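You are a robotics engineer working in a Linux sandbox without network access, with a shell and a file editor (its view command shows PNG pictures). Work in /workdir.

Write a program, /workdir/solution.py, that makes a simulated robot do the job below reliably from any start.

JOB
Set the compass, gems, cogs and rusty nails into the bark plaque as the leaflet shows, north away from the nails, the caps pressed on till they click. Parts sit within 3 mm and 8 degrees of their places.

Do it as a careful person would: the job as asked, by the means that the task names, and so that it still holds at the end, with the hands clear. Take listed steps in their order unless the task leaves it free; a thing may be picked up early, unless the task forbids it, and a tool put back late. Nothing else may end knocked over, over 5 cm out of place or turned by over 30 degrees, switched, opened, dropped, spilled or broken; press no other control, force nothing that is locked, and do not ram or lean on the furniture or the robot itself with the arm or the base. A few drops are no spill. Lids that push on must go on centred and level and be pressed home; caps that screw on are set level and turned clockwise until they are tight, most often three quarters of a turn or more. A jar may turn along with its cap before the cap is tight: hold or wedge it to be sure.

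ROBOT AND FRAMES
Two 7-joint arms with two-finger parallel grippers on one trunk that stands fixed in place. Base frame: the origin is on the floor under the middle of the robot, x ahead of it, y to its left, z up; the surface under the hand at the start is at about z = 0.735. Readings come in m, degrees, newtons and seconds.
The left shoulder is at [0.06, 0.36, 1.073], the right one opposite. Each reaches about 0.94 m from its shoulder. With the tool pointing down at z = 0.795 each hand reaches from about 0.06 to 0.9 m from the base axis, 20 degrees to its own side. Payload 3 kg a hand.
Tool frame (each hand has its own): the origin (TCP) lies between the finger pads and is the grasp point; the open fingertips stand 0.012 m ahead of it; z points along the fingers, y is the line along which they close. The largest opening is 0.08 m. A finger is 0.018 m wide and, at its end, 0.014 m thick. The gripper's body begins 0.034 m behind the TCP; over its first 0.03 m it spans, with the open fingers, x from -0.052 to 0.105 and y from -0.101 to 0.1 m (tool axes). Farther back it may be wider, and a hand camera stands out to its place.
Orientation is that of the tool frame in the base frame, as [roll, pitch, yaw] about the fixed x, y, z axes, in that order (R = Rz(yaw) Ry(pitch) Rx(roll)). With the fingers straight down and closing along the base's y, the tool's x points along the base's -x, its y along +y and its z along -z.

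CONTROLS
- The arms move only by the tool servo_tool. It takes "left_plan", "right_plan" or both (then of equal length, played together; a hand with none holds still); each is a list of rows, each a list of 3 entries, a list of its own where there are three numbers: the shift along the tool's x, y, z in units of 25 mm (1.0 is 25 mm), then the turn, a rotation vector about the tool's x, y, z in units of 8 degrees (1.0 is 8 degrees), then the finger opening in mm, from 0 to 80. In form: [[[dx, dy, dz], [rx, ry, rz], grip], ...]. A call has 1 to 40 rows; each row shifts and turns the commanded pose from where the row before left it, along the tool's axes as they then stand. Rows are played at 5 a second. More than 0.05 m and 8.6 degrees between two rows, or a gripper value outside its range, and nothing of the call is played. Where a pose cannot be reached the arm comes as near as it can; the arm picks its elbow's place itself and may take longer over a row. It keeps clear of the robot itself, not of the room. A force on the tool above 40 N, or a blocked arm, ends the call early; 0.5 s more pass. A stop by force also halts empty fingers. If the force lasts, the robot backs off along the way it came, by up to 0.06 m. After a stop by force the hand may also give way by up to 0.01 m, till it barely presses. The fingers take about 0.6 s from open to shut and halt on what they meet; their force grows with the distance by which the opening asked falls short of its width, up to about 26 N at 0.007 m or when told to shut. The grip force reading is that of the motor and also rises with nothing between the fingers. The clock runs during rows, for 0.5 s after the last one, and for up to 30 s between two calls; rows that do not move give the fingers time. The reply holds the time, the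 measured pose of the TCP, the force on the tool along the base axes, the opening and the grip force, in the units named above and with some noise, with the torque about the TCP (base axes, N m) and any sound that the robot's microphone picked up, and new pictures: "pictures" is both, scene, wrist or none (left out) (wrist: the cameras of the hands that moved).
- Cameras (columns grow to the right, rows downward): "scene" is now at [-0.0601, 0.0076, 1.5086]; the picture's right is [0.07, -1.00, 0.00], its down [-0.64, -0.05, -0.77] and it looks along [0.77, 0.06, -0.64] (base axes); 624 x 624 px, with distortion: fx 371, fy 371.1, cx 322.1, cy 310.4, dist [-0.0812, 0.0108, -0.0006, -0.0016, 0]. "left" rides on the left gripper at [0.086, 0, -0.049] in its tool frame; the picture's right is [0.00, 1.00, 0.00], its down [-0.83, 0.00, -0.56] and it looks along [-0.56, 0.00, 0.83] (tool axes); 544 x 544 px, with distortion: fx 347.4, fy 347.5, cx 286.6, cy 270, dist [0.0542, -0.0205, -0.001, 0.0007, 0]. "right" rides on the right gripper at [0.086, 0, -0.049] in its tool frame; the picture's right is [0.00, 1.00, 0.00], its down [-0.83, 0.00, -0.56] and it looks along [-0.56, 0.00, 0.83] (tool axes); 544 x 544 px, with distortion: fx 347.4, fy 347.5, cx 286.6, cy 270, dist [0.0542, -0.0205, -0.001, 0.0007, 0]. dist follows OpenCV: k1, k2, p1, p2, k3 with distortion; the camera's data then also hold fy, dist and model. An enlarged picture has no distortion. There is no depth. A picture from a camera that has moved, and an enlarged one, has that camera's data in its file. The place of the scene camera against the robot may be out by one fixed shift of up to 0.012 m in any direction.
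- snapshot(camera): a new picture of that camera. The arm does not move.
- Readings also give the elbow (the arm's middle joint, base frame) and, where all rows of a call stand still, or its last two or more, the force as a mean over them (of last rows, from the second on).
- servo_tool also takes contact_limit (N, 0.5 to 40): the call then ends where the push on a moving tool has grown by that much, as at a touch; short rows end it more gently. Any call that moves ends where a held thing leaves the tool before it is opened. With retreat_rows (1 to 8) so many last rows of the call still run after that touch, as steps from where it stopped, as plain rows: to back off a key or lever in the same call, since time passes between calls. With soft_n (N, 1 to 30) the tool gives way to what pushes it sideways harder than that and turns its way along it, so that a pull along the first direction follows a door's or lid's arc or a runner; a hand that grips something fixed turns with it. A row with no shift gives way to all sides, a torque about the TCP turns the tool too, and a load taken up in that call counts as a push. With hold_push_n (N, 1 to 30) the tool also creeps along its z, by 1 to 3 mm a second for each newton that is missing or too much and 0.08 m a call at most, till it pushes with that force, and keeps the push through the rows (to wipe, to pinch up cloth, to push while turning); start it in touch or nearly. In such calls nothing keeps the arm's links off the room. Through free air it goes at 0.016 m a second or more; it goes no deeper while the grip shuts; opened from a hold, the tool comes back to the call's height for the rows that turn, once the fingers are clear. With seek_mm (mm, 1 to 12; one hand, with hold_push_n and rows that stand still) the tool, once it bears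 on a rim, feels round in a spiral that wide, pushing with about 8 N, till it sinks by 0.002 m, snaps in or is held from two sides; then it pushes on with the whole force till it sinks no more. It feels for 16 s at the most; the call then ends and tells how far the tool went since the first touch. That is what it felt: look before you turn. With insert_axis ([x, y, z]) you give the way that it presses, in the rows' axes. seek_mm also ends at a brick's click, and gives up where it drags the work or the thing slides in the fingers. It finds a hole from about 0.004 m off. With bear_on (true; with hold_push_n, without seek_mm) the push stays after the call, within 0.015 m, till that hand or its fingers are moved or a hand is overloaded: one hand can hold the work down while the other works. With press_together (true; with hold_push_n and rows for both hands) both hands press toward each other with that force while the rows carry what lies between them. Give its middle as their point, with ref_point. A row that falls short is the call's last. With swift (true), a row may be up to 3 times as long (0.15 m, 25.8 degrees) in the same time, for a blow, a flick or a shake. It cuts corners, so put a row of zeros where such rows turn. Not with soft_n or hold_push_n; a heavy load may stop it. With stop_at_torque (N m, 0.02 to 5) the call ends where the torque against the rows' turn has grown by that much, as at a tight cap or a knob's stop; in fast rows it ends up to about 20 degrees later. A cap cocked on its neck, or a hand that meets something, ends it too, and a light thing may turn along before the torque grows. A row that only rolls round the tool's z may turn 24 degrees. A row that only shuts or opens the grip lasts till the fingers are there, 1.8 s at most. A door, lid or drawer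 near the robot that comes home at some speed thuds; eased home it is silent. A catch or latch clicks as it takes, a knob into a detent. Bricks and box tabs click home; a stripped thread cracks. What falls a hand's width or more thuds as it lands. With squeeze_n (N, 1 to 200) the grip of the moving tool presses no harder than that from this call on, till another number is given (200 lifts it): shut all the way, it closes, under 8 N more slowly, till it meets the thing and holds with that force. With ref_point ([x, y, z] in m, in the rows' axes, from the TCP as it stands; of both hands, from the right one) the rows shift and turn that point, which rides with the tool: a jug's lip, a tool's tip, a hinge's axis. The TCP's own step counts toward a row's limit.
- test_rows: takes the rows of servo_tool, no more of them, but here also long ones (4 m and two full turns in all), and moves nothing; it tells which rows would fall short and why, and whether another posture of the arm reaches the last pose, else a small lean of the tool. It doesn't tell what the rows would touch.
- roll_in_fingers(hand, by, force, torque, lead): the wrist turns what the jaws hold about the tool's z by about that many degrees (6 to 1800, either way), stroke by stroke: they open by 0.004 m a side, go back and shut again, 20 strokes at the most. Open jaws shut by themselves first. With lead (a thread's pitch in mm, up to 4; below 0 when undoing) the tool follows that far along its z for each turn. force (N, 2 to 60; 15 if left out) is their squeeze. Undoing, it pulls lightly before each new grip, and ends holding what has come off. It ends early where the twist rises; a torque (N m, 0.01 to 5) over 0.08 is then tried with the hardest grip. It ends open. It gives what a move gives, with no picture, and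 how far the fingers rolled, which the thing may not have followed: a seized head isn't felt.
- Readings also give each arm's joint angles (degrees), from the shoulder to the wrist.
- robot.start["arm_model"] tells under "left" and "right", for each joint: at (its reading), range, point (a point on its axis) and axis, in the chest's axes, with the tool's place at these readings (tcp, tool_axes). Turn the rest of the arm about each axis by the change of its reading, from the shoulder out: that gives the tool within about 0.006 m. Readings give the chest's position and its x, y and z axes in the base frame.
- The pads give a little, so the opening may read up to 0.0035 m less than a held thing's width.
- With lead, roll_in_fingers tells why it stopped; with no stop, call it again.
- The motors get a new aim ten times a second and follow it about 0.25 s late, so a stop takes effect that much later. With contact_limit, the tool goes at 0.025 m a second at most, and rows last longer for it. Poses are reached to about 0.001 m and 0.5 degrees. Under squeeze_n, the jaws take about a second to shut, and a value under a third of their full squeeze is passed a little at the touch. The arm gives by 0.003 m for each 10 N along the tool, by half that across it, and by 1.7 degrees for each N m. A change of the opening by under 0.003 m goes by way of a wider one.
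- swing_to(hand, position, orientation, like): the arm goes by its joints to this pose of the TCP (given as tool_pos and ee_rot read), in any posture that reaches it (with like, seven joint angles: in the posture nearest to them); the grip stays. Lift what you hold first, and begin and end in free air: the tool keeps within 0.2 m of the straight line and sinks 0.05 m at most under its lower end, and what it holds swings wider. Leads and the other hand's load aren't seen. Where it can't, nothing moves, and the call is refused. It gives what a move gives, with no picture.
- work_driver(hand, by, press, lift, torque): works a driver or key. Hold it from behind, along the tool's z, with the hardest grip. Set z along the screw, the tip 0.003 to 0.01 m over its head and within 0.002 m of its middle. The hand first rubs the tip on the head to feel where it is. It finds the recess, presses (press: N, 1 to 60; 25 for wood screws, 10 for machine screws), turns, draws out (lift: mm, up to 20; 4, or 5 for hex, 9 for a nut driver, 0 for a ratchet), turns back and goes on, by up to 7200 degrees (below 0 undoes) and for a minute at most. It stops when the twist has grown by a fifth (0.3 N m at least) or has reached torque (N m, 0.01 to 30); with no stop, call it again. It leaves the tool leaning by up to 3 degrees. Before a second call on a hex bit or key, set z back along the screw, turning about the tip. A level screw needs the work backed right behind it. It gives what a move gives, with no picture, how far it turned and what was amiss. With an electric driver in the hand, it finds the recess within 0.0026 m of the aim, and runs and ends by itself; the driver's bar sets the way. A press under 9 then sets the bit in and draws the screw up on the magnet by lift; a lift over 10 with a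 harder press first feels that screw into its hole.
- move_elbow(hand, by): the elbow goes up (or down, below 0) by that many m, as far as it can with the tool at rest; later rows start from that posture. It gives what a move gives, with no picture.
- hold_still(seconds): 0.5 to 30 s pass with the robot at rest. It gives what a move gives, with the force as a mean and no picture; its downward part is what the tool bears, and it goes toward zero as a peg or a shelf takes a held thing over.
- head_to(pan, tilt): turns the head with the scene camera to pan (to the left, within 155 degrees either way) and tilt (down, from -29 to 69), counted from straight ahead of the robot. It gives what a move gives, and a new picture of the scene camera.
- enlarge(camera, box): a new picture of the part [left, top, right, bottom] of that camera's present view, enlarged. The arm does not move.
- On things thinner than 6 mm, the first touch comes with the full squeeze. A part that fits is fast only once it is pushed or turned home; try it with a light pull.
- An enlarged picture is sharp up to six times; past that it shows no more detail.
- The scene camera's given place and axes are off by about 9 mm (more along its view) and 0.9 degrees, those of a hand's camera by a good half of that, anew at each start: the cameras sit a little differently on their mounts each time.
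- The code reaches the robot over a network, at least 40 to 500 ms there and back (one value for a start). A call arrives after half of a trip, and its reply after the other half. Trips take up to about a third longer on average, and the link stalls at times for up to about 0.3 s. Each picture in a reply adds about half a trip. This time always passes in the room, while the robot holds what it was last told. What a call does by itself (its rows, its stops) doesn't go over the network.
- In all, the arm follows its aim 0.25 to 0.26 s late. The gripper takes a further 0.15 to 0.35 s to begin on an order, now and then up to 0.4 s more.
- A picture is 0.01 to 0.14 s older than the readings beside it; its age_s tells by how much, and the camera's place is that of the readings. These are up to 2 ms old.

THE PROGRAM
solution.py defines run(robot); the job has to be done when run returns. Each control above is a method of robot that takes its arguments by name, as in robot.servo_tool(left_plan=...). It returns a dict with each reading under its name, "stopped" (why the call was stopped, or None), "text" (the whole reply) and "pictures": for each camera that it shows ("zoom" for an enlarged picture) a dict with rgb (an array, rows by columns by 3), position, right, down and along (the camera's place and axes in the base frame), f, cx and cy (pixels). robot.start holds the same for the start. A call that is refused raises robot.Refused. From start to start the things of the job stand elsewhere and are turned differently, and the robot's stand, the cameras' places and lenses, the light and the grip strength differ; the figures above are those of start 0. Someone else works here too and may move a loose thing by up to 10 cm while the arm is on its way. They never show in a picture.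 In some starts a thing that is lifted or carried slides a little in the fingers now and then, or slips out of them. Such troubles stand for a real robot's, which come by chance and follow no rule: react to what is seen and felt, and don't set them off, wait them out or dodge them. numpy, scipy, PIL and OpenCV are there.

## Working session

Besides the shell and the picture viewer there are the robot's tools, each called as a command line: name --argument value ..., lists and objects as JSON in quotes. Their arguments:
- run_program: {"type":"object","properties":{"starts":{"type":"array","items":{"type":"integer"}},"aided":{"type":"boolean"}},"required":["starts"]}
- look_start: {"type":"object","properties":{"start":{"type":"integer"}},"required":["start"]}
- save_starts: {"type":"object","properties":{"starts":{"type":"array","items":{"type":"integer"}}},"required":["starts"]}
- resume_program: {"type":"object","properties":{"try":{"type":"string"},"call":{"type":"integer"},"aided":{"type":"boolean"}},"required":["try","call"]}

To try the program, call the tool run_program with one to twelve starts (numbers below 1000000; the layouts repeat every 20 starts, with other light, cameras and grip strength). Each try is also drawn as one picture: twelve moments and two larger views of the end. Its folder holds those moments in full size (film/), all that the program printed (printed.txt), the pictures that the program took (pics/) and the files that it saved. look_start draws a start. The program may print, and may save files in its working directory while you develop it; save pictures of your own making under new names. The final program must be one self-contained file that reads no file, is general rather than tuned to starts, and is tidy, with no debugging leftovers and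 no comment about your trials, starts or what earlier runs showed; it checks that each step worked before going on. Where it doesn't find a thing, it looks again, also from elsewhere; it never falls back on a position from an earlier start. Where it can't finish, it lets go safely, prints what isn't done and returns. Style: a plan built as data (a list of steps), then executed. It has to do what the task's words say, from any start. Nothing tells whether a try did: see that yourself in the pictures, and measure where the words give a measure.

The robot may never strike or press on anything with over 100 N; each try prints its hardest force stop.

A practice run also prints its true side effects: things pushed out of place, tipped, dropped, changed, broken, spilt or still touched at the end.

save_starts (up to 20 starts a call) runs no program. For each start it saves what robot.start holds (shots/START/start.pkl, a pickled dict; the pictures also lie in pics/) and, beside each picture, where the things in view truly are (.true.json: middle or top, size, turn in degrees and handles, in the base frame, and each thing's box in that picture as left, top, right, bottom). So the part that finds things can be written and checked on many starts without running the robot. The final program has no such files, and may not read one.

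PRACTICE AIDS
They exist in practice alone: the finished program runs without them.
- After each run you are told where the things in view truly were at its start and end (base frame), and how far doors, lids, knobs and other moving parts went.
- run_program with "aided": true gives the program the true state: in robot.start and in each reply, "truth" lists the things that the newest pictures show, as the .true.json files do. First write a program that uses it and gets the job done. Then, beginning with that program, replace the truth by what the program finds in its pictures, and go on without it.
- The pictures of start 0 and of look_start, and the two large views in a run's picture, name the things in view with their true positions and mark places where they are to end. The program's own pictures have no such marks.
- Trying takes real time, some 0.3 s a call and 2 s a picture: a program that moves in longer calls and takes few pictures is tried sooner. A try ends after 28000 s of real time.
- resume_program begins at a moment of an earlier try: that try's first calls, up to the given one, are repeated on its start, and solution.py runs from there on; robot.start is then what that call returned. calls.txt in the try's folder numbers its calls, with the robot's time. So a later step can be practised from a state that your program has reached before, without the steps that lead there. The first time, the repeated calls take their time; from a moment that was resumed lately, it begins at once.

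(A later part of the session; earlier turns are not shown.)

View /workdir/z.png

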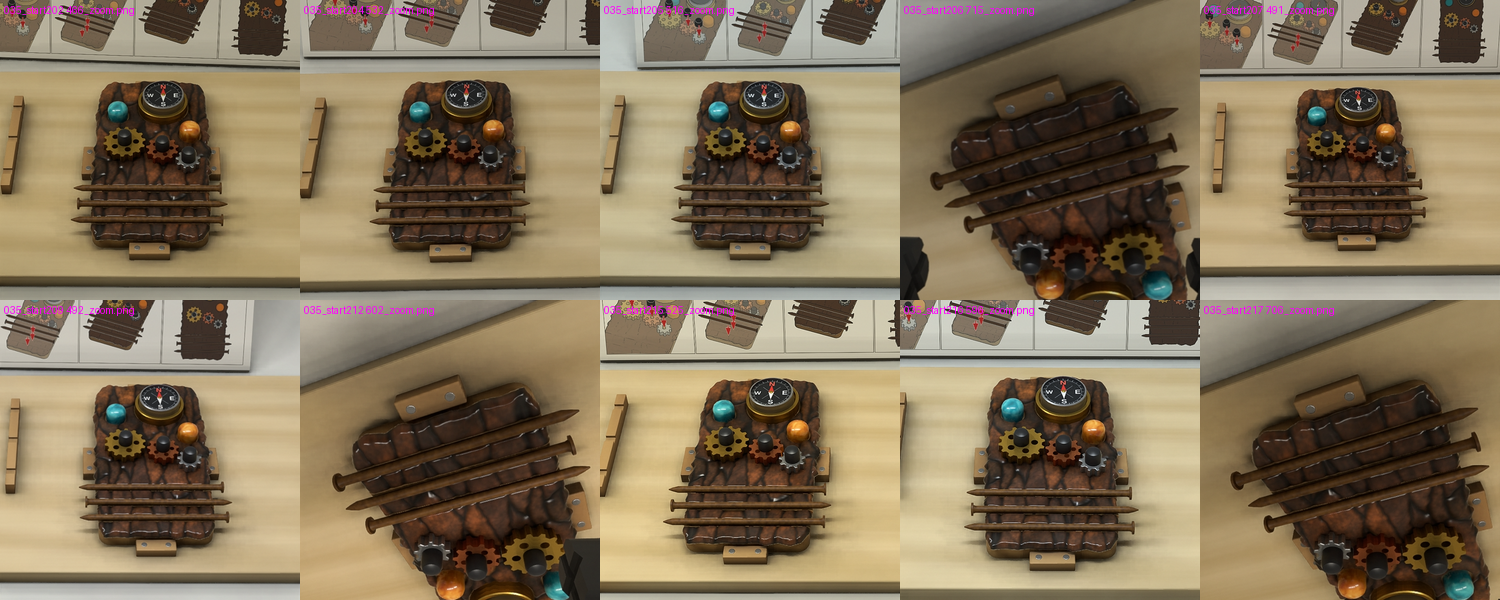

